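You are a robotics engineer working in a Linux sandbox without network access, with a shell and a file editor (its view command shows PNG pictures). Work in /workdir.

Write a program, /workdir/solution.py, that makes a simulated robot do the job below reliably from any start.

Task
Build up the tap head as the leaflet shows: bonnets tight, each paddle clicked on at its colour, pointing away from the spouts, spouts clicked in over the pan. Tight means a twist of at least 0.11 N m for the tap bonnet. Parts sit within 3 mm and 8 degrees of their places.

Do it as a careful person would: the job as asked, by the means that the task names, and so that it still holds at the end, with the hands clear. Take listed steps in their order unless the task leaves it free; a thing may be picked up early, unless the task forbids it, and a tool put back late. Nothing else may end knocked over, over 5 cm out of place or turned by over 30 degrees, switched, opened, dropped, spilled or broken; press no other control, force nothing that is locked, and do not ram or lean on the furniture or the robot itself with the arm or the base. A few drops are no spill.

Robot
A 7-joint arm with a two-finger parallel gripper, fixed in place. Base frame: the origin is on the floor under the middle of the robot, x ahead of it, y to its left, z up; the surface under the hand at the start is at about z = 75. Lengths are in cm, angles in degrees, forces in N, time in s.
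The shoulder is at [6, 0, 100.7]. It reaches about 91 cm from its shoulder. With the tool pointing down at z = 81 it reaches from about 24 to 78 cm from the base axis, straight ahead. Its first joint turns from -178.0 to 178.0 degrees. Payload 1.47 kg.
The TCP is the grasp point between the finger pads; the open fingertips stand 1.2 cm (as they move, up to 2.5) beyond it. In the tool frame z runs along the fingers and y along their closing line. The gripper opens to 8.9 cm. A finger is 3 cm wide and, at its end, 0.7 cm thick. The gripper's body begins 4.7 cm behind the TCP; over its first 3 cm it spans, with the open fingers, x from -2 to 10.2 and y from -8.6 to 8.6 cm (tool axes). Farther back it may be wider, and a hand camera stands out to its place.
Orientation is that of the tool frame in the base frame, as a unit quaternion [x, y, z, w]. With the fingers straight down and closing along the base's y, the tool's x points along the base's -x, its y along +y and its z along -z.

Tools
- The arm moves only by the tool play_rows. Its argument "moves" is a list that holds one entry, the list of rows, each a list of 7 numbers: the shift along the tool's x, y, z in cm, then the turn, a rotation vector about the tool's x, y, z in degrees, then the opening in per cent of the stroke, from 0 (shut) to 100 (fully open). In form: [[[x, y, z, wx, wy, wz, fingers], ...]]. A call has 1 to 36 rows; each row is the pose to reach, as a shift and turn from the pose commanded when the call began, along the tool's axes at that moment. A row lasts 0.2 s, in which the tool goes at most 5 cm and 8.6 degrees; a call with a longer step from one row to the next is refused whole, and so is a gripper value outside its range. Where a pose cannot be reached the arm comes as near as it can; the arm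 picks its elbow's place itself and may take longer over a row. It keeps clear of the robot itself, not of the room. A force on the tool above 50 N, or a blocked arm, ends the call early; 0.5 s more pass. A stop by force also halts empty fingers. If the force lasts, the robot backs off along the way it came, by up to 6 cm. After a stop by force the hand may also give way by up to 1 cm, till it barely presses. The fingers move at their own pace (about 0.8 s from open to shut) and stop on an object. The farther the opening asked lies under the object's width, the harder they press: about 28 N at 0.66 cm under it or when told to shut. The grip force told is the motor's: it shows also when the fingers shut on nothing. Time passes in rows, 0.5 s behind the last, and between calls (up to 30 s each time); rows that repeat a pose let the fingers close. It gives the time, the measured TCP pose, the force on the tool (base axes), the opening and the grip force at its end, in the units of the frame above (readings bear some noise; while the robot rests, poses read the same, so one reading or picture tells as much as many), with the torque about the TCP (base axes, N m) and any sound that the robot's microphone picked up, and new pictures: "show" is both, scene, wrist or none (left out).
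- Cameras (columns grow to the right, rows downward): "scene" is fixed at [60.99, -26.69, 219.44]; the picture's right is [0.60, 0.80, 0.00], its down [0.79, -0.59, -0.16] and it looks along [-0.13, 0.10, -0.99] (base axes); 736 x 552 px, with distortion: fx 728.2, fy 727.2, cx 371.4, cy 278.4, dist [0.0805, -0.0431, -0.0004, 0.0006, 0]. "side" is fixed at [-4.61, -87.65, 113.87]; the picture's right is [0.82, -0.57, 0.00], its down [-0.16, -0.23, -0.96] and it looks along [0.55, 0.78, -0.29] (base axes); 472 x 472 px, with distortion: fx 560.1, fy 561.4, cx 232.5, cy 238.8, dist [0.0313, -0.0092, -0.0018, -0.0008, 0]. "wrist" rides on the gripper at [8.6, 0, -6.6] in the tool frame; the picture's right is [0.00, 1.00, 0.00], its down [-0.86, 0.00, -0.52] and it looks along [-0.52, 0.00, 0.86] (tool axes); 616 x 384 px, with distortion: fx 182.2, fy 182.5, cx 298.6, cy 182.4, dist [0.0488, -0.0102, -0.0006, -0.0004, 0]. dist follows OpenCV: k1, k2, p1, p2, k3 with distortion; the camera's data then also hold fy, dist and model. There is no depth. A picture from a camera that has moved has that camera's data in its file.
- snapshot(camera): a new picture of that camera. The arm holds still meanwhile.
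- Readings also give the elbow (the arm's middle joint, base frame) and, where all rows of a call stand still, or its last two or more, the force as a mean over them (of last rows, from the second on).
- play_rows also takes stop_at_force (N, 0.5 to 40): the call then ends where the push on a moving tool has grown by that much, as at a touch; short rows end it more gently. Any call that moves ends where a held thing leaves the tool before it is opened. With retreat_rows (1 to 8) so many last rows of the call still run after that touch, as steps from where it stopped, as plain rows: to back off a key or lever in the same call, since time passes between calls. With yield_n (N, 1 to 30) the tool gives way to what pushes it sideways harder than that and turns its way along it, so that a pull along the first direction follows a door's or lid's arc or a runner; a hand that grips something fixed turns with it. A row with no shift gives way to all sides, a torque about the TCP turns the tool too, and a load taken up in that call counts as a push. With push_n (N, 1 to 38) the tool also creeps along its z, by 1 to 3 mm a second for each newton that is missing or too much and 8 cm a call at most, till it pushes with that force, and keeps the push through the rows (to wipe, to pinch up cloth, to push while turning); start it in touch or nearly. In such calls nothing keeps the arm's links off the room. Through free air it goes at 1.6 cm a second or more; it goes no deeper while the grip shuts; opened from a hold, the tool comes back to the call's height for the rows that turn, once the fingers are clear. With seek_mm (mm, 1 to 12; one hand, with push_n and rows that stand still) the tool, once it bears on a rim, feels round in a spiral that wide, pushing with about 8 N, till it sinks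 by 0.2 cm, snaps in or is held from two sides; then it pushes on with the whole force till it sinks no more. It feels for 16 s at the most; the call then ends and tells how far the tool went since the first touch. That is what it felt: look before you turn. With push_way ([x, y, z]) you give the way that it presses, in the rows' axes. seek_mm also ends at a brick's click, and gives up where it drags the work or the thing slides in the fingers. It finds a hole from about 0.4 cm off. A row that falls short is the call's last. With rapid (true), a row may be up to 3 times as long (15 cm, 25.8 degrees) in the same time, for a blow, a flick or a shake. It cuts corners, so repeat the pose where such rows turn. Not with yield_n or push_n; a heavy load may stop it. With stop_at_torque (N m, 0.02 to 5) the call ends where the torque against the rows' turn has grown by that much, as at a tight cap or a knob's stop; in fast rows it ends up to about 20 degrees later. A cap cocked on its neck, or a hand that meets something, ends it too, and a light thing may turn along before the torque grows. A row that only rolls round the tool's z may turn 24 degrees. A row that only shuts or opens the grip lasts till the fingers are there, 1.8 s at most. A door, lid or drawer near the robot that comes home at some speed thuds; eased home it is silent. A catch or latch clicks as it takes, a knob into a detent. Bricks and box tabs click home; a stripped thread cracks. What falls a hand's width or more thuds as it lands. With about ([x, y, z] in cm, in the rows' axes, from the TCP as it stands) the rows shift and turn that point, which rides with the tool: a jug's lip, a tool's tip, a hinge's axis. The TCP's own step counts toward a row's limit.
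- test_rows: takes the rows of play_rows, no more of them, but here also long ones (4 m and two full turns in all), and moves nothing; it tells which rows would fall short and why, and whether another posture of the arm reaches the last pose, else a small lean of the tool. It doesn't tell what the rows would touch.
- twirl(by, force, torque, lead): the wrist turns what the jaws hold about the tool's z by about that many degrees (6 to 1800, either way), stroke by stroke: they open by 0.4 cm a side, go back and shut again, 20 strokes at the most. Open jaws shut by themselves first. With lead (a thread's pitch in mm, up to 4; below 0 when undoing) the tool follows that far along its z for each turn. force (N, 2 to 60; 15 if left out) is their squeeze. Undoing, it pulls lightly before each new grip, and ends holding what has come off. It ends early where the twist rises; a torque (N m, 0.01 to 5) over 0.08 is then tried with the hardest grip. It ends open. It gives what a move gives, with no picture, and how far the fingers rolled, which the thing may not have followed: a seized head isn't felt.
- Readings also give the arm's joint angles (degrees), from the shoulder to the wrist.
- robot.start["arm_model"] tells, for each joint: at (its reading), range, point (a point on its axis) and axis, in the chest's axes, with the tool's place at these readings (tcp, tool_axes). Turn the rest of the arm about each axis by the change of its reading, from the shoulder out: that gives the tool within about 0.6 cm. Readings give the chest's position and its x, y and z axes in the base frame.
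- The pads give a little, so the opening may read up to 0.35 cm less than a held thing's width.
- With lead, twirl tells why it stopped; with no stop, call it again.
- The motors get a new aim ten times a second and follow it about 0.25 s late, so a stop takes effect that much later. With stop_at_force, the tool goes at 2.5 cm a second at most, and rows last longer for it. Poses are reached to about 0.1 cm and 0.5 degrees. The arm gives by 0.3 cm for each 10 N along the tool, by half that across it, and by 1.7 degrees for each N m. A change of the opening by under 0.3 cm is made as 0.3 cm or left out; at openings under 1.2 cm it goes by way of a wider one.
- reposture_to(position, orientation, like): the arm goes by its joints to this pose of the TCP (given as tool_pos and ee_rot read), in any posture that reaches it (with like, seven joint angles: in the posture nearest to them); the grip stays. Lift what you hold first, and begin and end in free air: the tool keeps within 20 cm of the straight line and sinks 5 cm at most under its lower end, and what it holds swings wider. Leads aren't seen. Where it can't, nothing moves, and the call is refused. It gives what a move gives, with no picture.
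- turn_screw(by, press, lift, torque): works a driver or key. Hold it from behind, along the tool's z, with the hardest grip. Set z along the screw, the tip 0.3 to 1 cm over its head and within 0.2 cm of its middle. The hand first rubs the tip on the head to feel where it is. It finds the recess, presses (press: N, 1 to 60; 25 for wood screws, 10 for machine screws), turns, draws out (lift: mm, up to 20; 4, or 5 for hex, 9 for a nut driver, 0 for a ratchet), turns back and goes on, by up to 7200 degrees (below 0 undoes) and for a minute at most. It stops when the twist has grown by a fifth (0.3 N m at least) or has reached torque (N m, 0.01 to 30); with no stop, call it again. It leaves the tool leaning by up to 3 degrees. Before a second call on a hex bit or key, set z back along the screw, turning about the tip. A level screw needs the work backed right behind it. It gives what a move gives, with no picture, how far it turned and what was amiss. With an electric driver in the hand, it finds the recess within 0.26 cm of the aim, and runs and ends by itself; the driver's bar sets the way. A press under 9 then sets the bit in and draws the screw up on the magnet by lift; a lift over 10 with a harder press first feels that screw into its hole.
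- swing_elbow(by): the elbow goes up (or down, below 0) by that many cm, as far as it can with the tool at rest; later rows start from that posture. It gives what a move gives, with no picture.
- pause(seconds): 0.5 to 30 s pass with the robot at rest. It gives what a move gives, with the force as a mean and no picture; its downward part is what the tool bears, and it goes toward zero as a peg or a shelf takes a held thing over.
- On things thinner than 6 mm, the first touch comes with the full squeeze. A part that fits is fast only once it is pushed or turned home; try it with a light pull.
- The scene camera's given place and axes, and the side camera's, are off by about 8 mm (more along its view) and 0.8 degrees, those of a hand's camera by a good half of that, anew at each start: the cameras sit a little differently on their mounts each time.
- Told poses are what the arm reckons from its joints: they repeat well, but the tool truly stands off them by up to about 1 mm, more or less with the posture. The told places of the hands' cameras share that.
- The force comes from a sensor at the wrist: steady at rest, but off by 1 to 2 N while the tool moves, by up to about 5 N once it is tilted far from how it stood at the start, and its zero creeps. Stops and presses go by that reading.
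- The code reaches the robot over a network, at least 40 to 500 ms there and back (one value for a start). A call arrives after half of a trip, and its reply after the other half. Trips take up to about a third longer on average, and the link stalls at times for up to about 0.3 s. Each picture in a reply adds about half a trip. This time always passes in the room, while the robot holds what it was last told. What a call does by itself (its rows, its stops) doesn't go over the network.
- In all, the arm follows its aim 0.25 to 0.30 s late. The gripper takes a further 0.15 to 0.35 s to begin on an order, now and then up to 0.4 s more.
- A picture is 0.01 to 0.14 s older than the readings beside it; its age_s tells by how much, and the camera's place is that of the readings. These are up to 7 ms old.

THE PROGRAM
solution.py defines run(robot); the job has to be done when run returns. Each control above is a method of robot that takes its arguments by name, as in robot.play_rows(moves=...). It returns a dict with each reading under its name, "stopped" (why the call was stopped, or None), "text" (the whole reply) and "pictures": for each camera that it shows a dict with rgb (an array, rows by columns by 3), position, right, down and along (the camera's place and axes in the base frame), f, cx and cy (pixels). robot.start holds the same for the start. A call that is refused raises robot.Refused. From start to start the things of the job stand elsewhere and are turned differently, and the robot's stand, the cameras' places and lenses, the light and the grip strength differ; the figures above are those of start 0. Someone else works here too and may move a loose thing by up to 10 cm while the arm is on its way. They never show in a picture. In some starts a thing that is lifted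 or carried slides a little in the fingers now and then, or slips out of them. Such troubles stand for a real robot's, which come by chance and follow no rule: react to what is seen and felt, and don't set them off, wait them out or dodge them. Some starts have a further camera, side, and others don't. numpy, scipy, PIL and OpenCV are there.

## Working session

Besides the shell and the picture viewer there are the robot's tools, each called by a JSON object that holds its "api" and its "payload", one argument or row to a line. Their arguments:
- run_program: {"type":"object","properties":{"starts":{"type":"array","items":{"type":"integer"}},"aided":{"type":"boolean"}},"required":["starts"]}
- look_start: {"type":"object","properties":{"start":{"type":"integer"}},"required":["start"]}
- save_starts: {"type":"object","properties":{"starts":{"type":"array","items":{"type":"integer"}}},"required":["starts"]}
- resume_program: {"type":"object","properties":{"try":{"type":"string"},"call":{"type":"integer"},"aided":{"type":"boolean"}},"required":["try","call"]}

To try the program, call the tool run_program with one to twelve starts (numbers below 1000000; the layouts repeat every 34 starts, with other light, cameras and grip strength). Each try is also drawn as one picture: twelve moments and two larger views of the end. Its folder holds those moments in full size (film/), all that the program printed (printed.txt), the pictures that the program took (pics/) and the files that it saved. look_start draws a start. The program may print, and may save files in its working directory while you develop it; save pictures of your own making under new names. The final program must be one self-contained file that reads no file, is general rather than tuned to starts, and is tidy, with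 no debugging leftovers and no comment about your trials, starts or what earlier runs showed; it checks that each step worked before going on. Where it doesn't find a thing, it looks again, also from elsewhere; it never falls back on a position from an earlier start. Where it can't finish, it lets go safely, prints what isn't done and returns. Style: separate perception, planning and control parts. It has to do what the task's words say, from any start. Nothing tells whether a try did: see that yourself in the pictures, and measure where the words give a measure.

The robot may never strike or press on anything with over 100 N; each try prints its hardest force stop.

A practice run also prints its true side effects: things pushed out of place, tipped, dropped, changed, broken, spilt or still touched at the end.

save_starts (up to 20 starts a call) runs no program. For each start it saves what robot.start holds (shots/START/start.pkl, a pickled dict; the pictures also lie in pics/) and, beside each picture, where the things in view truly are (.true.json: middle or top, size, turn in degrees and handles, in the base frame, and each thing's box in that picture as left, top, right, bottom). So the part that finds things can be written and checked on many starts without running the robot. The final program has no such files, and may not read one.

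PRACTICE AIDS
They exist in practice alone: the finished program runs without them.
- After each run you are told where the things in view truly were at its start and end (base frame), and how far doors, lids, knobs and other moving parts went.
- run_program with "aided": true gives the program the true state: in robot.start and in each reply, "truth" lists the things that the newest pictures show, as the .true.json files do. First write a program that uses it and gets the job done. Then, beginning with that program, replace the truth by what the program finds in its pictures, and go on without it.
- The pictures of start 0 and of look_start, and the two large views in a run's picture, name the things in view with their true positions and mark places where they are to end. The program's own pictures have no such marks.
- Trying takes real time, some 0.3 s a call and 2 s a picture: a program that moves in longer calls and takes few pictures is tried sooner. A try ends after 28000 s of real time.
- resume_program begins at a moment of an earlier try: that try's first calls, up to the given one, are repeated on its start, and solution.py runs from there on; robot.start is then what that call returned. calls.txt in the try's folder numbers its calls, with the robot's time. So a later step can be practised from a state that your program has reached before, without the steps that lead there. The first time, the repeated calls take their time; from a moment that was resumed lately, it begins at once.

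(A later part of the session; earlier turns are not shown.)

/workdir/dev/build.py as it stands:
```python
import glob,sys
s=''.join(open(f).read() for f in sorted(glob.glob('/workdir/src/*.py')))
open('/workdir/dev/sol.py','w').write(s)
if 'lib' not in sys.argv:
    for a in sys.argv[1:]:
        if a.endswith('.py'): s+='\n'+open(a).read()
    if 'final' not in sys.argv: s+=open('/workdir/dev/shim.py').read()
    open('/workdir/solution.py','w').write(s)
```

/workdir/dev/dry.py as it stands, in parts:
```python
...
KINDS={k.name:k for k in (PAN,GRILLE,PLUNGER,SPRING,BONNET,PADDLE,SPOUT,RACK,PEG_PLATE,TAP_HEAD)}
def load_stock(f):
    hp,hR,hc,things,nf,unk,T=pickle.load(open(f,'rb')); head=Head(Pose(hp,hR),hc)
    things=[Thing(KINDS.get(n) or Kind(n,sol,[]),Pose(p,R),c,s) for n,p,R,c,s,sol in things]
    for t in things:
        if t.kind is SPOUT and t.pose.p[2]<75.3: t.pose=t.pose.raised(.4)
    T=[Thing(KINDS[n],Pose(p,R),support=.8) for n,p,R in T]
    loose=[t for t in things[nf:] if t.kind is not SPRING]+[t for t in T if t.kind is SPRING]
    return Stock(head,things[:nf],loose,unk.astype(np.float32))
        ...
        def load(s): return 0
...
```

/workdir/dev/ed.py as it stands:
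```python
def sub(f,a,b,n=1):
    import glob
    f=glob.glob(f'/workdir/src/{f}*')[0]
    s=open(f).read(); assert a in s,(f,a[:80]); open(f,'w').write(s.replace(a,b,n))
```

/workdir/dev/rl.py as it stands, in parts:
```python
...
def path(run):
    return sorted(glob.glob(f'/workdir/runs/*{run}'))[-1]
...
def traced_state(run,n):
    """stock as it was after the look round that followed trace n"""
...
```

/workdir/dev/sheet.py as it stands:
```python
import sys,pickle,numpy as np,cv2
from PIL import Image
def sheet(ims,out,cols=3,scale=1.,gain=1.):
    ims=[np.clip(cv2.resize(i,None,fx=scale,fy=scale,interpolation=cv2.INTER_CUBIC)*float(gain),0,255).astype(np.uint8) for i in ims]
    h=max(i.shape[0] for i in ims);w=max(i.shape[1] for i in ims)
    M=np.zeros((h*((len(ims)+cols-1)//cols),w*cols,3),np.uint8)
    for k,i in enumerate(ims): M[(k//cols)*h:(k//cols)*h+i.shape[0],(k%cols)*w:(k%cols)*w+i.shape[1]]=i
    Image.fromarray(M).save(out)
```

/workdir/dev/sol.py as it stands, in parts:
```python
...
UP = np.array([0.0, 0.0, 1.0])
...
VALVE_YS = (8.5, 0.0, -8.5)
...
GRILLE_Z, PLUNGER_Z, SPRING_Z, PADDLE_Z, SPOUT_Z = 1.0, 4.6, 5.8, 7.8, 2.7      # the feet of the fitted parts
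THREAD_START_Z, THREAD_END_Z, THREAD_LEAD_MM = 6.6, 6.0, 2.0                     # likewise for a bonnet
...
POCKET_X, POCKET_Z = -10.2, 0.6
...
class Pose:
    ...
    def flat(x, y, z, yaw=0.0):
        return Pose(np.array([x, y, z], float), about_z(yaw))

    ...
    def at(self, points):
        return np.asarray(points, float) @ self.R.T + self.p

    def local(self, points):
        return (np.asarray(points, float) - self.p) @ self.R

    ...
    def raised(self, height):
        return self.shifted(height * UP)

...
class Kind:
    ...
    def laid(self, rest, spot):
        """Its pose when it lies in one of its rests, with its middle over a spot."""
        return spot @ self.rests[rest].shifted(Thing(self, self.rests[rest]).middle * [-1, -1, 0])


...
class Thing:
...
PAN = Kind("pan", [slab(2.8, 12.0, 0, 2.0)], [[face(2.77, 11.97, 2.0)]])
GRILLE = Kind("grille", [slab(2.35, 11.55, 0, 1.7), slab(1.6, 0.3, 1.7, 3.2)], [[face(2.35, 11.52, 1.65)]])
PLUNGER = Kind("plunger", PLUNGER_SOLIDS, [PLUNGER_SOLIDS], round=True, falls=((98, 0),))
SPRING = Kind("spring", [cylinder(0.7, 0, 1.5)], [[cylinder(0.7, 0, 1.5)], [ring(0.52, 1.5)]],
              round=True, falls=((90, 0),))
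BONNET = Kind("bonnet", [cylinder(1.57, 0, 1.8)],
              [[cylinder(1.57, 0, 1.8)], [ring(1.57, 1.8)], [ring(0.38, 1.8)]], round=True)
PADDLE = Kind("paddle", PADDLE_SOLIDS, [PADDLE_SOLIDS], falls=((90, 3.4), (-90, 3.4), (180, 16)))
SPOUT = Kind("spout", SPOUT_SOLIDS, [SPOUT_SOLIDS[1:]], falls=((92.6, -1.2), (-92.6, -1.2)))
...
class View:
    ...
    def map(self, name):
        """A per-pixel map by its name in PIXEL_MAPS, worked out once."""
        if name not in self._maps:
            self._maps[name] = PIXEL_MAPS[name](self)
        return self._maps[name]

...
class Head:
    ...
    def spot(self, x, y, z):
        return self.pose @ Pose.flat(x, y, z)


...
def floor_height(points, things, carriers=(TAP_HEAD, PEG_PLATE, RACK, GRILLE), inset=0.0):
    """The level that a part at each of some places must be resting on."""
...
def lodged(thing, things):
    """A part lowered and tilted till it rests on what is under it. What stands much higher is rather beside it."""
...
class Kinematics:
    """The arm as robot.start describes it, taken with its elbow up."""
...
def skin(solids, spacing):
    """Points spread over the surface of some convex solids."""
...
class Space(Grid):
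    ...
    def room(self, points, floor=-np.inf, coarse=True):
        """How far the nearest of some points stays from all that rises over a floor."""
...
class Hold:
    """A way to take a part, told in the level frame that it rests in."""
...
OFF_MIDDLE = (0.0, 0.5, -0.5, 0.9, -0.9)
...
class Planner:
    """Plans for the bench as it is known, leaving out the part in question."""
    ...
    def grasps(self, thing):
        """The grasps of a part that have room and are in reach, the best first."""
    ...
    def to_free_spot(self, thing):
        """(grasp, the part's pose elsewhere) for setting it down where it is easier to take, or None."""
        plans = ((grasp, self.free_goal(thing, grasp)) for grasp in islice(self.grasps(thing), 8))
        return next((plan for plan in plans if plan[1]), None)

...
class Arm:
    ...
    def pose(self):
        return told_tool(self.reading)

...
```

{"api": "run_program", "payload": {
  "starts": [107,116,158,186,188,189,210,211],
  "aided": true
}}

```text
start 107: the program ran to its end; ended at 1505 s after 532 calls; force stops 0; side effects: none; picture: runs/032_start107/film.png
truly, at the start (base frame, cm): drip pan middle [20.6, 40.0, 76.0], turned 131.0 degrees; drip grille middle [41.8, 14.3, 76.6], turned -50.0 degrees; tap plunger middle [32.3, 67.5, 77.3], turned -46.0 degrees; tap spring middle [14.9, 66.1, 75.7], turned -57.0 degrees; tap plunger middle [20.6, 69.0, 77.3], turned 144.0 degrees; tap spring middle [45.9, 60.4, 75.7], turned -175.0 degrees; tap plunger middle [46.7, 55.6, 77.3], turned 28.0 degrees; tap spring middle [57.4, 49.2, 75.7], turned 44.0 degrees; tap bonnet middle [12.4, 56.3, 75.9], turned 103.0 degrees; red tap paddle middle [66.1, 23.2, 76.0], turned 164.0 degrees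; spout middle [52.8, 18.4, 79.3], turned 62.0 degrees; tap bonnet middle [21.5, 63.5, 75.9], turned 129.0 degrees; yellow tap paddle middle [72.7, 17.7, 76.0], turned -87.0 degrees; spout middle [55.6, 23.7, 79.3], turned 62.0 degrees; tap bonnet middle [14.4, 79.5, 75.9], turned 60.0 degrees; blue tap paddle middle [70.6, 43.1, 76.0], turned 162.0 degrees
truly, at the end (base frame, cm): drip pan middle [38.3, 39.7, 76.6], turned 135.0 degrees; drip grille middle [38.4, 39.7, 77.6], turned -45.0 degrees; tap plunger middle [39.5, 53.0, 81.9], turned -59.0 degrees; tap spring middle [39.5, 53.0, 81.6], turned -82.0 degrees; tap plunger middle [45.7, 47.1, 81.9], turned 110.0 degrees; tap plunger middle [51.7, 41.0, 81.9], turned 67.0 degrees; tap bonnet middle [39.6, 53.0, 81.9], turned 72.0 degrees; red tap paddle middle [40.9, 54.4, 83.8], turned -44.0 degrees; spout middle [40.7, 42.2, 81.6], turned -46.0 degrees; tap bonnet middle [45.6, 47.0, 81.9], turned 99.0 degrees; yellow tap paddle middle [46.9, 48.3, 83.8], turned -44.0 degrees; spout middle [46.8, 36.2, 81.6], turned -45.0 degrees; tap bonnet middle [51.6, 41.0, 81.9], turned -38.0 degrees; blue tap paddle middle [52.9, 42.4, 83.8], turned -43.0 degrees; spout middle [34.8, 48.2, 81.6], turned -44.0 degrees; spout holder middle [52.9, 25.1, 75.9], turned -28.0 degrees
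real 669 cpu 35 | [532] The tap head is built up.

start 116: the program ran to its end; ended at 1346 s after 539 calls; force stops 0; side effects: none; picture: runs/032_start116/film.png
truly, at the start (base frame, cm): drip pan middle [28.1, 20.1, 76.0], turned -95.0 degrees; drip grille middle [26.6, -14.6, 76.6], turned -91.0 degrees; tap plunger middle [35.2, -8.6, 77.3], turned 30.0 degrees; tap spring middle [57.9, 6.1, 75.7], turned -55.0 degrees; tap plunger middle [45.9, 26.9, 77.3], turned 137.0 degrees; tap spring middle [62.1, 32.2, 75.7], turned -119.0 degrees; tap plunger middle [47.8, 22.7, 77.3], turned 104.0 degrees; tap spring middle [43.7, -3.1, 76.9], turned -31.0 degrees; tap bonnet middle [36.6, 29.4, 75.9], turned 84.0 degrees; red tap paddle middle [28.0, -33.6, 76.0], turned -6.0 degrees; spout middle [35.5, -26.3, 79.3], turned 0.0 degrees; tap bonnet middle [38.5, 35.7, 75.9], turned 110.0 degrees; yellow tap paddle middle [35.2, -35.5, 76.0], turned 161.0 degrees; spout middle [41.5, -26.3, 79.3], turned 0.0 degrees; tap bonnet middle [63.1, 13.9, 75.9], turned 93.0 degrees; blue tap paddle middle [51.2, -38.3, 76.0], turned 110.0 degrees
truly, at the end (base frame, cm): drip pan middle [40.2, -4.0, 76.6], turned 90.0 degrees; drip grille middle [40.2, -4.0, 77.6], turned -90.0 degrees; tap plunger middle [50.5, -3.9, 81.9], turned 44.0 degrees; tap plunger middle [50.5, -12.4, 81.9], turned 95.0 degrees; tap spring middle [50.6, -4.0, 81.6], turned -140.0 degrees; tap plunger middle [50.6, 4.5, 81.9], turned 89.0 degrees; tap spring middle [50.6, 4.5, 81.6], turned -31.0 degrees; tap bonnet middle [50.5, -4.0, 81.9], turned 35.0 degrees; red tap paddle middle [52.3, 4.6, 83.8], turned -88.0 degrees; spout middle [43.7, -4.0, 81.6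], turned -89.0 degrees; tap bonnet middle [50.5, 4.5, 81.9], turned 53.0 degrees; yellow tap paddle middle [52.4, -4.0, 83.8], turned -91.0 degrees; spout middle [43.7, -12.6, 81.6], turned -88.0 degrees; tap bonnet middle [50.5, -12.5, 81.9], turned -19.0 degrees; blue tap paddle middle [52.4, -12.3, 83.8], turned -86.0 degrees; spout middle [43.7, 4.5, 81.6], turned -90.0 degrees
real 636 cpu 35 | [539] The tap head is built up.

start 158: the program ran to its end; ended at 1445 s after 550 calls; force stops 0; side effects: none; picture: runs/032_start158/film.png
truly, at the start (base frame, cm): drip pan middle [31.4, 14.6, 76.0], turned 107.0 degrees; drip grille middle [33.3, -16.2, 76.6], turned 88.0 degrees; tap plunger middle [52.7, 34.7, 77.3], turned -17.0 degrees; tap spring middle [39.5, 34.4, 75.7], turned 142.0 degrees; tap plunger middle [61.9, 35.9, 77.3], turned 44.0 degrees; tap spring middle [52.0, 29.3, 75.7], turned -6.0 degrees; tap plunger middle [60.6, 30.7, 77.3], turned 97.0 degrees; tap spring middle [39.4, -2.7, 75.7], turned 7.0 degrees; tap bonnet middle [43.7, 29.2, 75.9], turned -133.0 degrees; red tap paddle middle [43.0, -31.7, 76.0], turned -116.0 degrees; spout middle [43.3, -19.8, 79.3], turned -14.0 degrees; tap bonnet middle [41.0, 39.1, 75.9], turned 0.0 degrees; yellow tap paddle middle [42.3, -38.9, 76.0], turned -177.0 degrees; spout middle [49.2, -21.3, 79.3], turned -14.0 degrees; tap bonnet middle [69.9, 29.1, 75.9], turned 53.0 degrees; blue tap paddle middle [57.8, -32.5, 76.0], turned -16.0 degrees
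truly, at the end (base frame, cm): drip pan middle [45.3, 1.0, 76.6], turned 90.0 degrees; drip grille middle [45.3, 0.9, 77.6], turned 90.0 degrees; tap plunger middle [55.5, -7.5, 81.9], turned -65.0 degrees; tap spring middle [55.5, 9.5, 81.5], turned 98.0 degrees; tap plunger middle [55.4, 1.0, 81.9], turned 12.0 degrees; tap spring middle [55.5, -7.5, 81.5], turned -65.0 degrees; tap plunger middle [55.5, 9.5, 81.9], turned 66.0 degrees; tap spring middle [55.5, 1.0, 81.5], turned 2.0 degrees; tap bonnet middle [55.5, 1.0, 81.9], turned -161.0 degrees; red tap paddle middle [57.3, 9.6, 83.8], turned -88.0 degrees; spout middle [48.7, 1.0, 81.6], turned -90.0 degrees; tap bonnet middle [55.5, 9.5, 81.9], turned -37.0 degrees; yellow tap paddle middle [57.3, 1.0, 83.8], turned -91.0 degrees; spout middle [48.7, -7.6, 81.6], turned -89.0 degrees; tap bonnet middle [55.5, -7.5, 81.9], turned -11.0 degrees; blue tap paddle middle [57.4, -7.5, 83.8], turned -90.0 degrees
real 688 cpu 37 | [550] The tap head is built up.

start 186: the program ran to its end; ended at 1182 s after 487 calls; force stops 0; side effects: none; picture: runs/032_start186/film.png
truly, at the start (base frame, cm): drip pan middle [29.7, 22.9, 76.0], turned -92.0 degrees; drip grille middle [43.3, -19.0, 76.6], turned 177.0 degrees; tap plunger middle [37.8, 29.0, 77.3], turned 144.0 degrees; tap spring middle [63.4, 44.0, 75.7], turned -61.0 degrees; tap plunger middle [60.7, 13.3, 77.3], turned 54.0 degrees; tap spring middle [51.5, 39.1, 76.7], turned 42.0 degrees; tap plunger middle [63.1, 36.5, 77.3], turned -106.0 degrees; tap spring middle [63.5, 25.4, 75.7], turned 175.0 degrees; tap bonnet middle [33.5, 54.4, 75.9], turned -12.0 degrees; red tap paddle middle [35.5, -30.0, 76.0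], turned 20.0 degrees; spout middle [35.7, -4.7, 79.3], turned -16.0 degrees; tap bonnet middle [51.1, 57.6, 75.9], turned -128.0 degrees; yellow tap paddle middle [51.0, -26.0, 76.0], turned -118.0 degrees; spout middle [41.5, -6.3, 79.3], turned -16.0 degrees; tap bonnet middle [46.4, 52.0, 75.9], turned 172.0 degrees; blue tap paddle middle [73.1, -21.6, 76.0], turned 122.0 degrees
truly, at the end (base frame, cm): drip pan middle [45.2, 16.0, 76.6], turned -90.0 degrees; drip grille middle [45.2, 16.0, 77.6], turned -90.0 degrees; tap plunger middle [55.5, 16.1, 81.9], turned 119.0 degrees; tap spring middle [55.5, 16.1, 81.6], turned -68.0 degrees; tap plunger middle [55.6, 7.5, 81.9], turned 55.0 degrees; tap spring middle [55.6, 7.6, 81.6], turned 9.0 degrees; tap plunger middle [55.5, 24.6, 81.9], turned -93.0 degrees; tap spring middle [55.5, 24.6, 81.6], turned -20.0 degrees; tap bonnet middle [55.5, 16.0, 81.9], turned -63.0 degrees; red tap paddle middle [57.3, 24.6, 83.8], turned -88.0 degrees; spout middle [48.6, 24.5, 81.6], turned -89.0 degrees; tap bonnet middle [55.5, 24.5, 81.9], turned -164.0 degrees; yellow tap paddle middle [57.3, 16.0, 83.8], turned -90.0 degrees; spout middle [48.6, 7.5, 81.6], turned -90.0 degrees; tap bonnet middle [55.5, 7.5, 81.9], turned 138.0 degrees; blue tap paddle middle [57.3, 7.5, 83.8], turned -90.0 degrees
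real 563 cpu 28 | [487] The tap head is built up.

start 188: the program ran to its end; ended at 1181 s after 474 calls; force stops 0; side effects: none; picture: runs/032_start188/film.png
truly, at the start (base frame, cm): drip pan middle [35.2, 23.7, 76.0], turned -91.0 degrees; drip grille middle [31.5, -16.0, 76.6], turned -84.0 degrees; tap plunger middle [64.1, 23.5, 77.3], turned -149.0 degrees; tap spring middle [29.2, 1.0, 75.7], turned 118.0 degrees; tap plunger middle [53.8, 45.1, 77.3], turned 90.0 degrees; tap spring middle [70.4, 38.8, 75.7], turned -54.0 degrees; tap plunger middle [60.3, 17.6, 77.3], turned -60.0 degrees; tap spring middle [68.0, 29.7, 75.7], turned 75.0 degrees; tap bonnet middle [34.4, 42.5, 75.9], turned 32.0 degrees; red tap paddle middle [49.5, -33.3, 76.0], turned -140.0 degrees; spout middle [44.5, -20.8, 79.3], turned -1.0 degrees; tap bonnet middle [60.2, 44.1, 75.9], turned -30.0 degrees; yellow tap paddle middle [41.2, -40.9, 76.0], turned -10.0 degrees; spout middle [50.5, -20.9, 79.3], turned -1.0 degrees; tap bonnet middle [45.9, 29.2, 75.9], turned -157.0 degrees; blue tap paddle middle [58.8, -30.3, 76.0], turned 39.0 degrees
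truly, at the end (base frame, cm): drip pan middle [45.2, 1.1, 76.6], turned -90.0 degrees; drip grille middle [45.3, 1.0, 77.6], turned -90.0 degrees; tap plunger middle [55.5, 9.5, 81.9], turned -160.0 degrees; tap spring middle [55.5, -7.3, 81.6], turned 106.0 degrees; tap plunger middle [55.6, -7.4, 81.9], turned 9.0 degrees; tap spring middle [55.5, 9.6, 81.5], turned -70.0 degrees; tap plunger middle [55.6, 1.0, 81.9], turned -79.0 degrees; tap spring middle [55.6, 1.1, 81.6], turned 45.0 degrees; tap bonnet middle [55.5, 9.5, 81.9], turned -30.0 degrees; red tap paddle middle [57.3, 9.5, 83.8], turned -89.0 degrees; spout middle [48.7, 1.0, 81.6], turned -89.0 degrees; tap bonnet middle [55.5, 1.0, 81.9], turned 47.0 degrees; yellow tap paddle middle [57.3, 1.1, 83.8], turned -89.0 degrees; spout middle [48.7, -7.5, 81.6], turned -90.0 degrees; tap bonnet middle [55.5, -7.5, 81.9], turned 159.0 degrees; blue tap paddle middle [57.4, -7.5, 83.8], turned -91.0 degrees
real 539 cpu 27 | [474] The tap head is built up.

start 189: the program ran to its end; ended at 1278 s after 557 calls; force stops 0; side effects: none; picture: runs/032_start189/film.png
truly, at the start (base frame, cm): drip pan middle [39.9, -9.7, 76.0], turned -141.0 degrees; drip grille middle [14.3, -30.1, 76.6], turned -119.0 degrees; tap plunger middle [57.1, -28.8, 77.3], turned 30.0 degrees; tap spring middle [40.0, -25.7, 76.3], turned 54.0 degrees; tap plunger middle [31.1, -6.3, 77.3], turned -101.0 degrees; tap spring middle [63.8, -15.7, 75.7], turned 13.0 degrees; tap plunger middle [58.6, -25.1, 77.3], turned 115.0 degrees; tap spring middle [48.6, -16.5, 75.7], turned 88.0 degrees; tap bonnet middle [52.6, 2.3, 75.9], turned -140.0 degrees; red tap paddle middle [-0.3, -43.9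, 76.0], turned -37.0 degrees; spout middle [17.9, -41.3, 79.3], turned -39.0 degrees; tap bonnet middle [66.6, -21.3, 75.9], turned -137.0 degrees; yellow tap paddle middle [20.1, -60.2, 76.0], turned -47.0 degrees; spout middle [22.6, -45.1, 79.3], turned -39.0 degrees; tap bonnet middle [75.6, -15.3, 75.9], turned 87.0 degrees; blue tap paddle middle [28.4, -66.3, 76.0], turned 177.0 degrees
truly, at the end (base frame, cm): drip pan middle [36.2, -27.8, 76.6], turned -135.0 degrees; drip grille middle [36.1, -27.8, 77.6], turned -135.0 degrees; tap plunger middle [37.5, -41.0, 81.9], turned 4.0 degrees; tap spring middle [37.5, -41.0, 81.6], turned -147.0 degrees; tap plunger middle [43.5, -35.0, 81.9], turned -135.0 degrees; tap spring middle [43.5, -35.1, 81.6], turned -9.0 degrees; tap plunger middle [49.5, -29.0, 81.9], turned 93.0 degrees; tap spring middle [49.5, -28.9, 81.5], turned 7.0 degrees; tap bonnet middle [49.5, -29.0, 81.9], turned -165.0 degrees; red tap paddle middle [50.8, -30.3, 83.8], turned -135.0 degrees; spout middle [38.6, -30.2, 81.6], turned -135.0 degrees; tap bonnet middle [43.5, -35.0, 81.9], turned -156.0 degrees; yellow tap paddle middle [44.7, -36.4, 83.8], turned -138.0 degrees; spout middle [32.6, -36.2, 81.6], turned -136.0 degrees; tap bonnet middle [37.5, -41.0, 81.9], turned 42.0 degrees; blue tap paddle middle [38.8, -42.3, 83.8], turned -135.0 degrees
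real 643 cpu 41 | [557] The tap head is built up.

start 210: the program ran to its end; ended at 1816 s after 893 calls; force stops 0; side effects: none; picture: runs/032_start210/film.png
truly, at the start (base frame, cm): drip pan middle [34.6, 21.5, 76.0], turned -88.0 degrees; drip grille middle [35.3, -11.0, 76.6], turned -90.0 degrees; tap plunger middle [37.8, 40.9, 77.3], turned 134.0 degrees; tap spring middle [51.8, 16.2, 76.3], turned 106.0 degrees; tap plunger middle [56.5, 37.5, 77.3], turned -64.0 degrees; tap spring middle [52.0, 38.1, 75.7], turned 49.0 degrees; tap plunger middle [69.7, 17.2, 77.3], turned -148.0 degrees; tap spring middle [43.8, 12.4, 75.7], turned -54.0 degrees; tap bonnet middle [45.9, 39.8, 75.9], turned 64.0 degrees; red tap paddle middle [40.7, -41.2, 76.0], turned -146.0 degrees; spout middle [57.6, -20.7, 79.3], turned 36.0 degrees; tap bonnet middle [65.2, 31.3, 75.9], turned 100.0 degrees; yellow tap paddle middle [61.3, -32.6, 76.0], turned -168.0 degrees; spout middle [62.5, -17.1, 79.3], turned 36.0 degrees; tap bonnet middle [59.0, 46.2, 75.9], turned -107.0 degrees; blue tap paddle middle [75.7, -17.6, 76.0], turned -81.0 degrees
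truly, at the end (base frame, cm): drip pan middle [50.3, 6.0, 76.6], turned -91.0 degrees; drip grille middle [50.3, 6.0, 77.6], turned -90.0 degrees; tap plunger middle [60.4, 14.5, 81.9], turned 90.0 degrees; tap spring middle [60.4, 14.5, 81.6], turned 104.0 degrees; tap plunger middle [60.5, -2.4, 81.9], turned -113.0 degrees; tap spring middle [60.5, 6.0, 81.6], turned 16.0 degrees; tap plunger middle [60.6, 6.1, 81.9], turned 122.0 degrees; tap spring middle [60.6, -2.4, 81.5], turned -67.0 degrees; tap bonnet middle [60.5, 6.0, 81.9], turned 20.0 degrees; red tap paddle middle [62.3, 14.5, 83.8], turned -90.0 degrees; spout middle [54.7, -19.0, 75.7], turned -96.0 degrees; tap bonnet middle [60.5, -2.5, 81.9], turned 69.0 degrees; yellow tap paddle middle [62.3, 6.0, 83.8], turned -90.0 degrees; spout middle [53.6, 14.6, 81.6], turned -92.0 degrees; tap bonnet middle [60.5, 14.5, 81.9], turned -95.0 degrees; blue tap paddle middle [62.4, -2.5, 83.8], turned -90.0 degrees
real 958 cpu 171 | [893] Not done: fitting the spout of the blue valve; clicking the spout of the blue valve in.

start 211: the program ran to its end; ended at 1292 s after 497 calls; force stops 0; side effects: none; picture: runs/032_start211/film.png
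truly, at the start (base frame, cm): drip pan middle [33.7, 9.6, 76.0], turned -101.0 degrees; drip grille middle [32.2, -21.3, 76.6], turned -80.0 degrees; tap plunger middle [29.4, 34.2, 77.3], turned 146.0 degrees; tap spring middle [45.4, 4.2, 76.3], turned -59.0 degrees; tap plunger middle [61.6, -2.8, 77.3], turned 34.0 degrees; tap spring middle [63.5, -6.5, 75.7], turned 54.0 degrees; tap plunger middle [62.9, 13.8, 77.3], turned -29.0 degrees; tap spring middle [34.1, 33.6, 75.7], turned 103.0 degrees; tap bonnet middle [29.6, 28.6, 75.9], turned 102.0 degrees; red tap paddle middle [36.8, -37.9, 76.0], turned -118.0 degrees; spout middle [40.7, -28.2, 79.3], turned -16.0 degrees; tap bonnet middle [47.9, 25.7, 75.9], turned 101.0 degrees; yellow tap paddle middle [52.7, -45.7, 76.0], turned 125.0 degrees; spout middle [46.5, -29.9, 79.3], turned -16.0 degrees; tap bonnet middle [60.1, 27.8, 75.9], turned 117.0 degrees; blue tap paddle middle [63.1, -40.2, 76.0], turned -171.0 degrees
truly, at the end (base frame, cm): drip pan middle [45.4, -4.1, 76.6], turned 90.0 degrees; drip grille middle [45.4, -4.1, 77.6], turned -90.0 degrees; tap plunger middle [55.5, 4.6, 81.9], turned 96.0 degrees; tap spring middle [55.5, 4.6, 81.6], turned -79.0 degrees; tap plunger middle [55.6, -12.5, 81.9], turned -8.0 degrees; tap spring middle [55.5, -12.5, 81.6], turned 128.0 degrees; tap plunger middle [55.6, -3.9, 81.9], turned -42.0 degrees; tap spring middle [55.5, -4.0, 81.6], turned 30.0 degrees; tap bonnet middle [55.5, 4.5, 81.9], turned 55.0 degrees; red tap paddle middle [57.3, 4.6, 83.8], turned -89.0 degrees; spout middle [48.7, 4.6, 81.6], turned -91.0 degrees; tap bonnet middle [55.5, -4.0, 81.9], turned 67.0 degrees; yellow tap paddle middle [57.4, -4.0, 83.8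], turned -90.0 degrees; spout middle [48.7, -12.5, 81.6], turned -90.0 degrees; tap bonnet middle [55.5, -12.5, 81.9], turned 85.0 degrees; blue tap paddle middle [57.4, -12.5, 83.8], turned -90.0 degrees
real 616 cpu 27 | [497] The tap head is built up.
```

```bash
cd /workdir; grep -E "While|traced|met " runs/032_start{107,116,158,186,188,189,211}/out.txt | sed 's/runs.032_start//; s/.out.txt//' | cut -c1-150; echo; grep -E "While|traced|met |took spout|^\[[0-9]+\] fitting the spout|load" runs/032_start210/out.txt | cut -c1-150
```

```text
107:[50] While fitting the pan: the pan is not where it was
116:[198] While fitting the spring of the yellow valve: the spring is not where it was
158:[337] While fitting the red paddle: the red paddle does not show at its place
158:[347]   traced red paddle [57.  9. 84.] -> (array([57.2,  9.4, 83.6]), 32, 0.66) true ([57.6, 9.5, 83.6], 32)
189:[80] While fitting the pan: the arm was stopped: stopped in row 2: the held thing left the tool; the commanded pose is now the measured one
189:[91]   traced pan [ 40. -10.  82.] -> (array([39.6, -9.7, 76. ]), 0, 0.61) true ([39.7, -9.7, 76.0], 0)

[406] fitting the spout of the red valve
[415]   took spout 0 0 1.01 23.4 [ 62. -11.  82.   2.   2. 319.]
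[419]   load 0.5
[421] While fitting the spout of the red valve: the arm was stopped: stopped in row 5: the held thing left the tool; the commanded pose is now the mea
[432]   traced spout [ 67. -12.  94.] -> (array([69.1, -4.9, 75.8]), 92, 0.44) true ([62.5, -17.1, 79.3], 3)
[462]   took spout 0 0 1.01 24.2 [ 54. -21.  82.   1.   3. 330.]
[465] While fitting the spout of the red valve: the arm was stopped: stopped in row 10: the held thing left the tool; the commanded pose is now the me
[476]   traced spout [ 58. -20.  82.] -> (array([ 54.7, -18.6,  75.8]), 92, 0.42) true ([54.7, -19.0, 75.7], 93)
[506]   took spout 0 0 1.01 23.7 [ 58. -16.  82.   2.   2. 323.]
[510]   load -0.12
[525] fitting the spout of the yellow valve
[532]   took spout 1 0 1.01 23.6 [ 65.  -5.  78.  52. -16. 253.]
[552]   took spout 0 0 1.01 23.9 [ 62. -10.  82.  -1.   3.  22.]
[556]   load 0.21
[570] fitting the spout of the blue valve
[572] While fitting the spout of the blue valve: the spout cannot be got at
[582]   traced spout [ 55. -19.  76.] -> (array([ 54.6, -18.4,  75.8]), 92, 0.44) true ([54.7, -19.0, 75.7], 93)
[606] While fitting the spout of the blue valve: the spout cannot be got at
[616]   traced spout [ 55. -18.  76.] -> (array([ 54.7, -18.4,  75.8]), 92, 0.43) true ([54.7, -19.0, 75.7], 93)
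[640] While fitting the spout of the blue valve: the spout cannot be got at
[651]   traced spout [ 55. -18.  76.] -> (array([ 54.7, -18.4,  75.8]), 92, 0.42) true ([54.7, -19.0, 75.7], 93)
[676] While fitting the spout of the blue valve: the spout cannot be got at
[688]   traced spout [ 55. -18.  76.] -> (array([ 54.6, -18.4,  75.8]), 92, 0.44) true ([54.7, -19.0, 75.7], 93)
[712] While fitting the spout of the blue valve: the spout cannot be got at
[722]   traced spout [ 55. -18.  76.] -> (array([ 54.6, -18.4,  75.8]), 92, 0.41) true ([54.7, -19.0, 75.7], 93)
[747] While fitting the spout of the blue valve: the spout cannot be got at
[757]   traced spout [ 55. -18.  76.] -> (array([ 54.6, -18.4,  75.8]), 92, 0.42) true ([54.7, -19.0, 75.7], 93)
[781] While fitting the spout of the blue valve: the spout cannot be got at
[791]   traced spout [ 55. -18.  76.] -> (array([ 54.7, -18.4,  75.8]), 92, 0.43) true ([54.7, -19.0, 75.7], 93)
[815] While fitting the spout of the blue valve: the spout cannot be got at
[825]   traced spout [ 55. -18.  76.] -> (array([ 54.7, -18.6,  75.8]), 92, 0.41) true ([54.7, -19.0, 75.7], 93)
[851] While fitting the spout of the blue valve: the spout cannot be got at
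[864]   traced spout [ 55. -19.  76.] -> (array([ 54.7, -18.4,  75.8]), 92, 0.43) true ([54.7, -19.0, 75.7], 93)
[889] While fitting the spout of the blue valve: the spout cannot be got at
```

View /workdir/runs/032_start210/film.png

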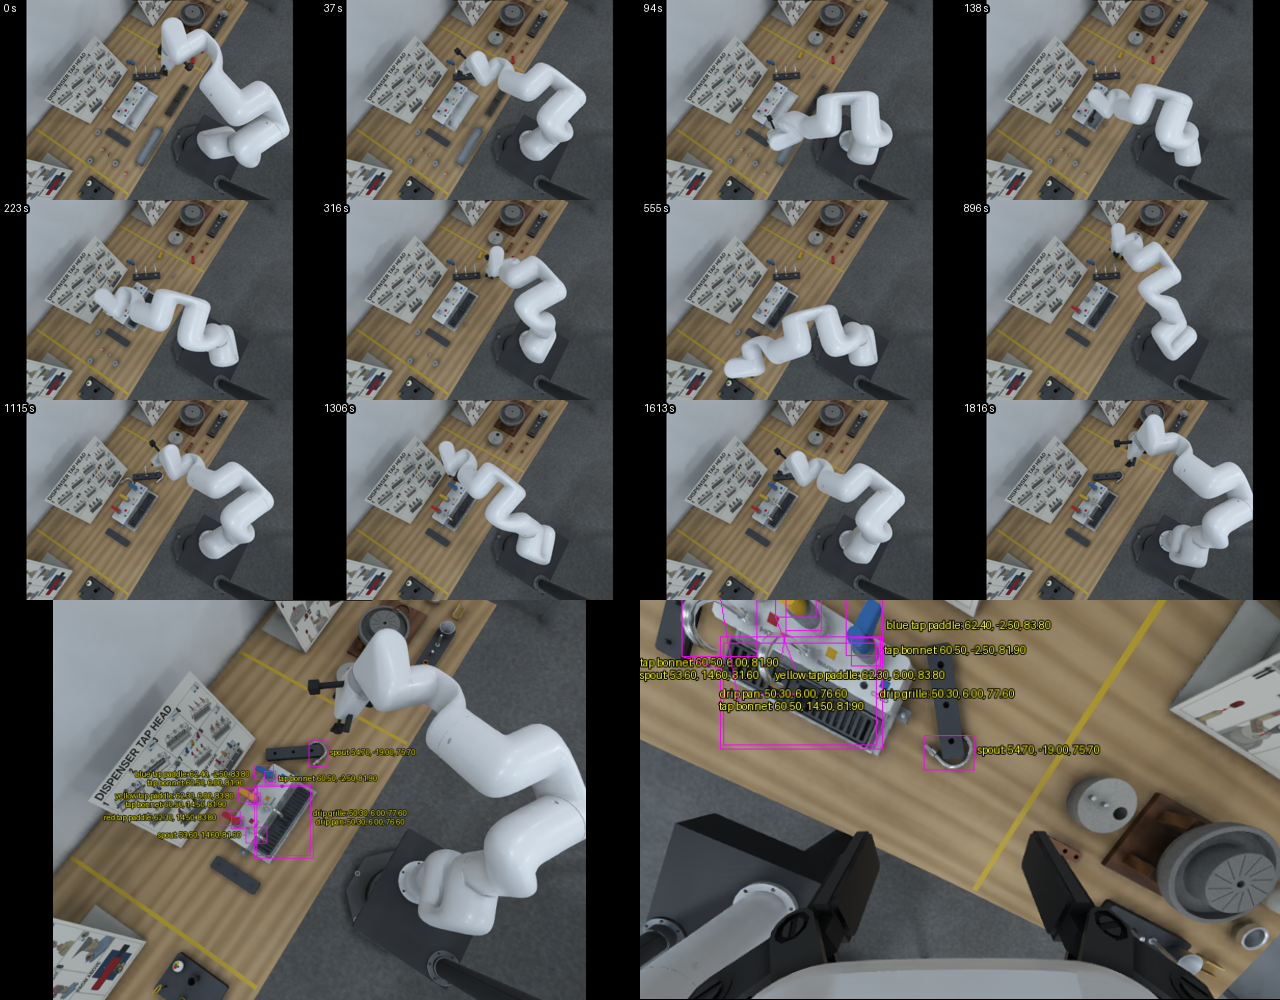

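```bash
cd /workdir && cat dev/rl.py dev/dry.py; ls /tmp/stock_*.pkl | wc -l
```

```text
"""helpers to load run logs"""
import sys,pickle,glob; sys.path.insert(0,'/workdir/dev')
import numpy as np,cv2
import sol
from sol import *
from sheet import sheet
def path(run):
    return sorted(glob.glob(f'/workdir/runs/*{run}'))[-1]
def load(run):
    return pickle.load(open(path(run)+'/log.pkl','rb'))
def pic(r,c='wrist'):
    p=dict(r['pictures'][c]); p['rgb']=cv2.imdecode(p['rgb'],1); return p
def views(log,rig=None):
    s=log[0][2]
    rig=rig or Rig(told_tool(s).inverse()@told_camera(s['pictures']['wrist']))
    out=[];op=s['opening']
    for i,(n,kw,r,w) in enumerate(log):
        op=r.get('opening',op)
        if 'wrist' in r['pictures']:
            v=View(pic(r),op,rig); v.i=i; v.where=w; v.truth=r.get('truth'); out.append(v)
    return out,rig
SH=np.array([6,0,100.7])
def setup(run):
    log=load(run); vs,rig=views(log)
    f=path(run)+'/calib.pkl'
    import os
    if os.path.exists(f):
        rig.error,rig.wood,rig.white,rig.mount,hp,hc=[Pose(*x) if isinstance(x,list) else x for x in pickle.load(open(f,'rb'))]; head=Head(hp,hc)
    else:
        cal=[v for v in vs if 'calibrate' in v.where][-8:]
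        ms=[]
        for v in cal:
            ms.append(told_tool(log[v.i-1][2]).inverse()@v.told)
        rig.mount=Pose(np.mean([m.p for m in ms],0),Rotation.from_matrix([m.R for m in ms]).mean().as_matrix())
        head=find_head(cal[0],SH); m=calibrate(cal,head,rig); learn_colours(cal,head,rig)
        pickle.dump([[x.p,x.R] if isinstance(x,Pose) else x for x in (rig.error,rig.wood,rig.white,rig.mount,head.pose,head.colours)],open(f,'wb'))
    for v in vs: v.forget()
    return log,vs,rig,head
def truths(vs):
    T={}
    for v in vs:
        for t in v.truth or []: T[(t['name'],tuple(t['centre']))]=t
    return list(T.values())
SURV=['014_start1','014_start10']+[f'015_start{k}' for k in (36,39,45,48,50,55,58,59,62,66,34)]
def true_thing(t):
    n=t['name']; c=np.array(t['centre']); z=t['foot_top_z'][0]; y=t['yaw']; d=lambda a: about_z(a)[:,0]
    if t['tilt']>45:
        k={'tap spring':SPRING}.get(n)
        if k is None: return None
        return Thing(k,k.laid(1,Pose.flat(c[0],c[1],c[2]-.7,y+180)))
    if 'pan' in n: return Thing(PAN,Pose.flat(c[0],c[1],z,y+90))
    if 'grille' in n: return Thing(GRILLE,Pose.flat(c[0],c[1],z,y+90))
    if 'plunger' in n: return Thing(PLUNGER,Pose.flat(c[0],c[1],z))
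    if 'spring' in n: return Thing(SPRING,Pose.flat(c[0],c[1],z))
    if 'bonnet' in n: return Thing(BONNET,Pose.flat(c[0],c[1],z))
    if 'paddle' in n: c=c-1.85*d(y+90); return Thing(PADDLE,Pose.flat(c[0],c[1],z,y+90),n.split()[0])
    if 'spout' in n:
        c=c-2.85*d(y-90); R=about_z(y+90)@turn([0,-3,0]); return Thing(SPOUT,Pose(np.r_[c[:2],z+.4]+0.1*d(y+90),R))
def overlay(v,things,half=40,scale=4,gain=1.3,centre=None):
    c=v.project(np.vstack(things[0].solids).mean(0) if centre is None else centre).round().astype(int)
    M=np.array([[scale,0,-(c[0]-half)*scale+(scale-1)/2],[0,scale,-(c[1]-half)*scale+(scale-1)/2]],float)
    im=np.clip(cv2.warpAffine(v.rgb,M,(2*half*scale,2*half*scale),flags=cv2.INTER_CUBIC)*gain,0,255).astype(np.uint8)
    for t,col in zip(things,[(0,255,0),(255,0,255),(0,255,255)]*9):
        P=np.vstack([outline(v,[t.pose.at(s) for s in g])[0] for g in t.kind.looks])
        for p in v.project(P)@M[:,:2].T+M[:,2]: cv2.circle(im,tuple(np.round(p).astype(int).tolist()),0 if scale<4 else 1,col,-1)
    return im
def near_views(vs,p,dmax=38,steep=.6):
    out=[v for v in vs if np.linalg.norm(v.camera.p-p)<dmax and unit(v.camera.p-p)[2]>steep and (v.sample(v.map('open'),p+ring(1.2,0.5,6))>.99).all()]
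    return sorted(out,key=lambda v:np.linalg.norm(v.camera.p-p))
def stock_of(run):
    log,vs,rig,head=setup(run); sv=[v for v in vs if 'survey' in v.where or 'calibrate' in v.where][:18]
    st=Stock(head,[Thing(TAP_HEAD,head.pose)]); st.update(sv); return st,Kinematics(log[0][2]),[t for t in map(true_thing,truths(sv)) if t],rig
KINDS={k.name:k for k in (PAN,GRILLE,PLUNGER,SPRING,BONNET,PADDLE,SPOUT,RACK,PEG_PLATE,TAP_HEAD)}
def untuple(t): return t and t[0] in KINDS and Thing(KINDS[t[0]],Pose(t[1],t[2]),t[3],t[4]) or None
def traced_state(run,n):
    """stock as it was after the look round that followed trace n"""
    log,vs,rig,head=setup(run); d=pickle.load(open(path(run)+f'/trace_{n:04d}.pkl','rb'))
    things=[t for t in map(untuple,d['things']) if t]
    fixed=[t for t in things if t.kind is TAP_HEAD or (t.support==0 and np.abs(head.pose.local(t.pose.p)[:2]).max()<12)]
    wit=[v for v in vs if v.i in d['snaps']]
    found=find_dropped(untuple(d['part']),wit,[c.astype(np.float32)/255 for c in d['changes']],things)
    st=Stock(head,fixed)
    if found: found.witnesses=wit; st.loose.append(found)
    sv=[v for v in vs if v.i>n and 'survey' in v.where][:10]
    if len(sv)==10: st.update(sv)
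    return st,Kinematics(log[0][2]),found,wit,vs,d
"""dry run of the planning over recorded stocks"""
from rl import *
import os,sys,time
KINDS={k.name:k for k in (PAN,GRILLE,PLUNGER,SPRING,BONNET,PADDLE,SPOUT,RACK,PEG_PLATE,TAP_HEAD)}
def load_stock(f):
    hp,hR,hc,things,nf,unk,T=pickle.load(open(f,'rb')); head=Head(Pose(hp,hR),hc)
    things=[Thing(KINDS.get(n) or Kind(n,sol,[]),Pose(p,R),c,s) for n,p,R,c,s,sol in things]
    for t in things:
        if t.kind is SPOUT and t.pose.p[2]<75.3: t.pose=t.pose.raised(.4)
    T=[Thing(KINDS[n],Pose(p,R),support=.8) for n,p,R in T]
    loose=[t for t in things[nf:] if t.kind is not SPRING]+[t for t in T if t.kind is SPRING]
    return Stock(head,things[:nf],loose,unk.astype(np.float32))
_settled=Thing.settled
def settled(t,floor):
    if t.kind is SPRING and abs(t.pose.R[2,2])>.75: return replace(t,pose=Pose.flat(*t.middle[:2],floor))
    return _settled(t,floor)
Thing.settled=settled
def fake(st,s):
    kin=Kinematics(s); head=st.head; mount=told_tool(s).inverse()@told_camera(s['pictures']['wrist']); out=[]
    home=kin.from_polar([45,heading(head.pose.p-kin.shoulder),100,0,0,180])
    class A:
        kinematics=kin; rig=Rig(mount); opening=FULL_OPENING; grip=FULL_OPENING; aim=home; reading={"grip_force":20,'joint angles':[0]*7,'stopped':'twist'}; sounds=[]; gripping=True
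        pose=property(lambda s:s.aim); wrist=property(lambda s:180-kin.polar(s.aim)[5])
        def follow(s,p,speed=0): s.aim=p[-1]; s.opening=s.grip
        def move(s,g,speed=0): s.aim=g
        def feel(s,g,*a): s.aim=g; return False
        def set_grip(s,o): s.grip=o; s.opening=max(o,0)
        def look(s): return type("V",(),dict(forget=lambda s:0))()
        tangled=False
        def untangle(s): pass
        def load(s): return 0
        def spiral_in(s,g,r): s.aim=g
        def press(s,*a,**k): pass
        def roll(s,*a,**k): return 200
        def twirl(s,*a,**k): return 880
    job=Job.__new__(Job); arm=job.arm=A(); h=job.hands=Handler(arm,st); job.head=head; job.stock=st; job.failures=False; job.clicked=[]
    h.confirm=lambda *a:None; sol.print=lambda *a:None; sol.support_of=lambda *a:1; sol.stem_stands=lambda *a:1; sol.fitted_part=lambda p,v:replace(p,support=1)
    job.click=lambda p,f: job.clicked.append(p); job.look_round=lambda:None
    h.insert=lambda seat,*a,**k: arm.move(seat); h.short_of=lambda s:0
    take=h.take
    def take2(t,g,v):
        arm.set_grip=lambda o:(setattr(arm,'grip',o),setattr(arm,'opening',g.hold.width)); take(t,g,v); del arm.set_grip
    h.take=take2
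    h.search_springs=lambda area,hx,hy:(h.look_down(area.at(face(hx,hy,1.5)),13),[t for t in st.loose if t.kind is SPRING and (np.abs(area.local(t.middle)[:2])<[hx+1,hy+1]).all()])[1]
    aside_=h.move_aside
    def aside(t,*a):
        if not (t.kind is SPRING and t.bottom>75.3): out.append(f'(stage {t.name}{head.pose.local(t.middle)[:2].round().astype(int).tolist()}{t.rest or ""})')
        job.last=t; return aside_(t,*a)
    h.move_aside=aside
    insp=h.inspect
    def insp2(t): job.last=t; return insp(t)
    h.inspect=insp2
    job.comb_for_springs=lambda:[]
    return job,out,home
def dry(f,verbose=False):
    st=load_stock(f); run=os.path.basename(f)[6:-6]; job,out,home=fake(st,load(run)[0][2]); job.last=None
    for what,step in job.steps():
        for k in range(3):
            try: step(); break
            except Trouble as e:
                t=job.last; out.append(f'FAIL {what[8:22]} {t and st.head.pose.local(t.middle)[:2].round().tolist()} r{job.arm.kinematics.polar(t.pose)[0] if t else 0:.0f}: {e}')
                if verbose: import traceback; traceback.print_exc(); return job
                job.hands.part=job.hands.grasp=None; job.arm.aim=home; job.arm.__dict__.pop('set_grip',0)
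                if 'in sight' in str(e): break
    return f"{run} L{int(run.split('t')[-1])%34} {' | '.join(dict.fromkeys(out))}" if out else ''
if __name__=='__main__':
    from multiprocessing import Pool
    cv2.setNumThreads(1)
    fs={int(f.split('start')[1].split('_')[0])%34:f for f in sorted(glob.glob('/tmp/stock_*_0.pkl'))}; print(sorted(set(range(34))-set(fs)),'missing')
    with Pool(2) as p:
        for r in p.imap(dry,[f'/tmp/stock_{a}_0.pkl' for a in sys.argv[1:]] or [fs[k] for k in sorted(fs)]):
            if r: print(r[:420],flush=True)
136
```

```bash
cd /workdir && cat > dev/stuck.py <<'EOF'
"""how often a fallen part has no grasp"""
from dry import *
import collections
def state(f,stage):
    st=load_stock(f); run=os.path.basename(f)[6:-6]; kin=Kinematics(load(run)[0][2]); h=st.head
    order=[PAN,GRILLE,PLUNGER,SPRING,BONNET,PADDLE,SPOUT]; done=order[:order.index(stage)]
    src=[t for t in st.loose if t.kind is stage]
    st.loose=[t for t in st.loose if t.kind not in done]
    for k in done:
        if k in (PAN,GRILLE): st.fixed.append(Thing(k,h.spot(POCKET_X,0,POCKET_Z if k is PAN else GRILLE_Z)))
        else: st.fixed+=[Thing(k,h.spot(0,y,{PLUNGER:PLUNGER_Z,SPRING:SPRING_Z,BONNET:THREAD_END_Z,PADDLE:PADDLE_Z}[k])) for y in VALVE_YS]
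    return st,kin,src
def one(a):
    f,name,n=a; kind=KINDS[name]; st,kin,src=state(f,kind); rng=np.random.default_rng(1); res=[]
    base=list(st.loose)
    while len(res)<n:
        s=src[rng.integers(len(src))]; st.loose=[t for t in base if t is not s]
        where='near' if rng.random()<.6 else 'head'
        c=s.pose.p+np.r_[rng.normal(0,3.5,2),0] if where=='near' else st.head.pose.at([rng.uniform(-17,10),rng.uniform(-19,19),0])
        rest=rng.integers(0 if kind is not SPOUT else 1,len(kind.rests))
        t=Thing(kind,kind.laid(rest,Pose.flat(c[0],c[1],75,rng.uniform(0,360))),witnesses=[1],support=.5)
        P=Planner(kin,st,None); pts=skin(t.solids,.4)
        if P.space.room(pts,75.0,coarse=False)<0:
            hs=floor_height(pts,st.things,{x.kind for x in st.things})
            if hs.max()>79.3 or (hs>75.1).mean()<.3 or P.space.room(pts+5*UP,75.0,coarse=False)<0: continue
            t.pose=t.pose.raised(hs.max()-75)
            for _ in range(2): t.pose=lodged(t,st.things)
            if Thing(kind,t.pose).rest!=rest or (floor_height(skin(t.solids,.4),st.things,{x.kind for x in st.things},.2)-skin(t.solids,.4)[:,2]).max()>.3: continue
            where+='/on'
        st.loose.append(t); P=Planner(kin,st,t); plan=P.to_free_spot(t)
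        ok='ok' if plan else 'drag' if hasattr(P,'to_drag') and P.to_drag(t) else 'nograsp' if not any(P.grasps(t)) else 'nogoal'
        res.append((where,ok,os.path.basename(f)[6:-6],st.head.pose.local(t.middle).round().tolist(),int(rest)))
    return res
if __name__=='__main__':
    from multiprocessing import Pool
    cv2.setNumThreads(1)
    fs={int(f.split('start')[1].split('_')[0])%34:f for f in sorted(glob.glob('/tmp/stock_*_0.pkl'))}
    for name in sys.argv[2:]:
        with Pool(2) as p: R=sum(p.map(one,[(fs[k],name,int(sys.argv[1])) for k in sorted(fs)[::3]]),[])
        c=collections.defaultdict(collections.Counter)
        for r in R: c[r[0]][r[1]]+=1
        print(name,{k:dict(v) for k,v in sorted(c.items())})
        print('  ',[(r[0],r[1][2],*map(int,r[3]),r[4]) for r in R if r[1].startswith('no')][:14])
EOF
python dev/build.py lib; time dev/py dev/stuck.py 20 spout paddle plunger
```

```text
spout {'head': {'ok': 5, 'nograsp': 2}, 'head/on': {'ok': 77}, 'near': {'ok': 27, 'nograsp': 2}, 'near/on': {'ok': 98, 'nograsp': 8, 'nogoal': 1}}
   [('near/on', 'g', 4, -20, 2, 1), ('head', 'g', 8, 12, 1, 1), ('near', 'g', 9, -14, 1, 2), ('near/on', 'g', -3, -19, 2, 2), ('near/on', 'g', -2, -27, 2, 1), ('near/on', 'g', 8, -17, 2, 2), ('head', 'g', 8, 12, 1, 1), ('near/on', 'g', 3, -22, 2, 1), ('near/on', 'g', 0, -17, 2, 2), ('near', 'g', 4, -18, 1, 2), ('near/on', 'g', -2, -22, 2, 1), ('near/on', 'g', -2, -20, 3, 2), ('near/on', 'g', -13, -19, 3, 1)]
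paddle {'head': {'ok': 16}, 'head/on': {'ok': 33}, 'near': {'ok': 151, 'nograsp': 20}}
   [('near', 'g', 24, -45, 1, 2), ('near', 'g', 25, -46, 1, 1), ('near', 'g', 24, -43, 1, 1), ('near', 'g', 27, -43, 1, 2), ('near', 'g', 15, -45, 1, 2), ('near', 'g', 24, 39, 1, 1), ('near', 'g', 18, -44, 1, 1), ('near', 'g', -3, -29, 1, 3), ('near', 'g', 24, -43, 1, 1), ('near', 'g', 22, -44, 1, 2), ('near', 'g', 22, -46, 1, 1), ('near', 'g', 24, -43, 1, 1), ('near', 'g', 25, -45, 1, 2), ('near', 'g', 23, -43, 1, 1)]
plunger {'head': {'ok': 28}, 'head/on': {'ok': 21}, 'near': {'ok': 154, 'nograsp': 3}, 'near/on': {'ok': 14}}
   [('near', 'g', 5, -5, 1, 1), ('near', 'g', 15, 30, 1, 1), ('near', 'g', 7, 10, 1, 1)]
real	0m46.664s
user	1m23.064s
sys	0m1.673s
```

```bash
cd /workdir && cat > /tmp/e.py <<'EOF'
from ed import sub
sub('55','''    """By its leg, to stand it up; or by its collar or its arch, to lay it down elsewhere."""''','''    """By its leg, to stand it up; or by its collar, its arch or its whole width, to lay it down elsewhere."""''')
sub('55','''           for angle in (45, 90, 135)]
''','''           for angle in (45, 90, 135)] \\
        + [Hold(7.0, 0.9, (0.12, 0.45), (90, 270), (0, 15, -15), OFF_MIDDLE[:3], at=(-3.0, 0, 4.3))]
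''')
EOF
dev/py /tmp/e.py; python dev/build.py lib; sed -i "s/src=\[t for t in st.loose if t.kind is stage\]/src=[t for t in st.loose if t.kind is stage and abs(h.pose.local(t.pose.p)[1])<42.5]/; s/abs(h.pose.local(t.pose.p)\[1\])<42.5\]/abs(h.pose.local(t.pose.p)[1])<42.5 and h.pose.local(t.pose.p)[0]<20]/" dev/stuck.py; time dev/py dev/stuck.py 40 spout paddle; cat > /tmp/a.py <<'EOF'
from rl import *
st,kin,found,wit,vs,d=traced_state('032_start210',582)
P=Planner(kin,st,found); gs=list(islice(P.grasps(found),3)); print([(g.hold.width,round(g.cost,1)) for g in gs], P.to_free_spot(found) is not None)
EOF
dev/py /tmp/a.py
```

```text
spout {'head': {'ok': 41, 'nograsp': 1}, 'head/on': {'ok': 141}, 'near': {'ok': 54, 'nograsp': 2}, 'near/on': {'ok': 197, 'nograsp': 4}}
   [('near/on', 'g', 0, -21, 2, 1), ('near', 'g', 9, -14, 1, 2), ('head', 'g', 10, -11, 1, 2), ('near/on', 'g', -6, -27, 2, 1), ('near/on', 'g', 8, -17, 2, 2), ('near/on', 'g', -7, -24, 2, 2), ('near', 'g', 4, -18, 1, 2)]
paddle {'head': {'ok': 22}, 'head/on': {'ok': 59, 'nograsp': 1}, 'near': {'ok': 348, 'nograsp': 10}}
   [('near', 'g', 3, -26, 1, 2), ('near', 'g', 11, -26, 1, 2), ('near', 'g', 13, -24, 1, 1), ('near', 'g', 16, -24, 1, 2), ('near', 'g', 12, -18, 1, 2), ('near', 'g', 0, -28, 1, 2), ('near', 'g', -3, -29, 1, 3), ('near', 'g', -7, -29, 1, 1), ('near', 'g', 11, -35, 1, 1), ('head/on', 'g', -10, 13, 2, 1), ('near', 'g', -11, -29, 1, 3)]
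[(7.0, np.float64(20.0)), (7.0, np.float64(20.0)), (7.0, np.float64(20.5))] True
real	1m6.471s
user	1m57.644s
sys	0m1.934s
```

```bash
cd /workdir && python dev/build.py
```

```text
(no output)
```

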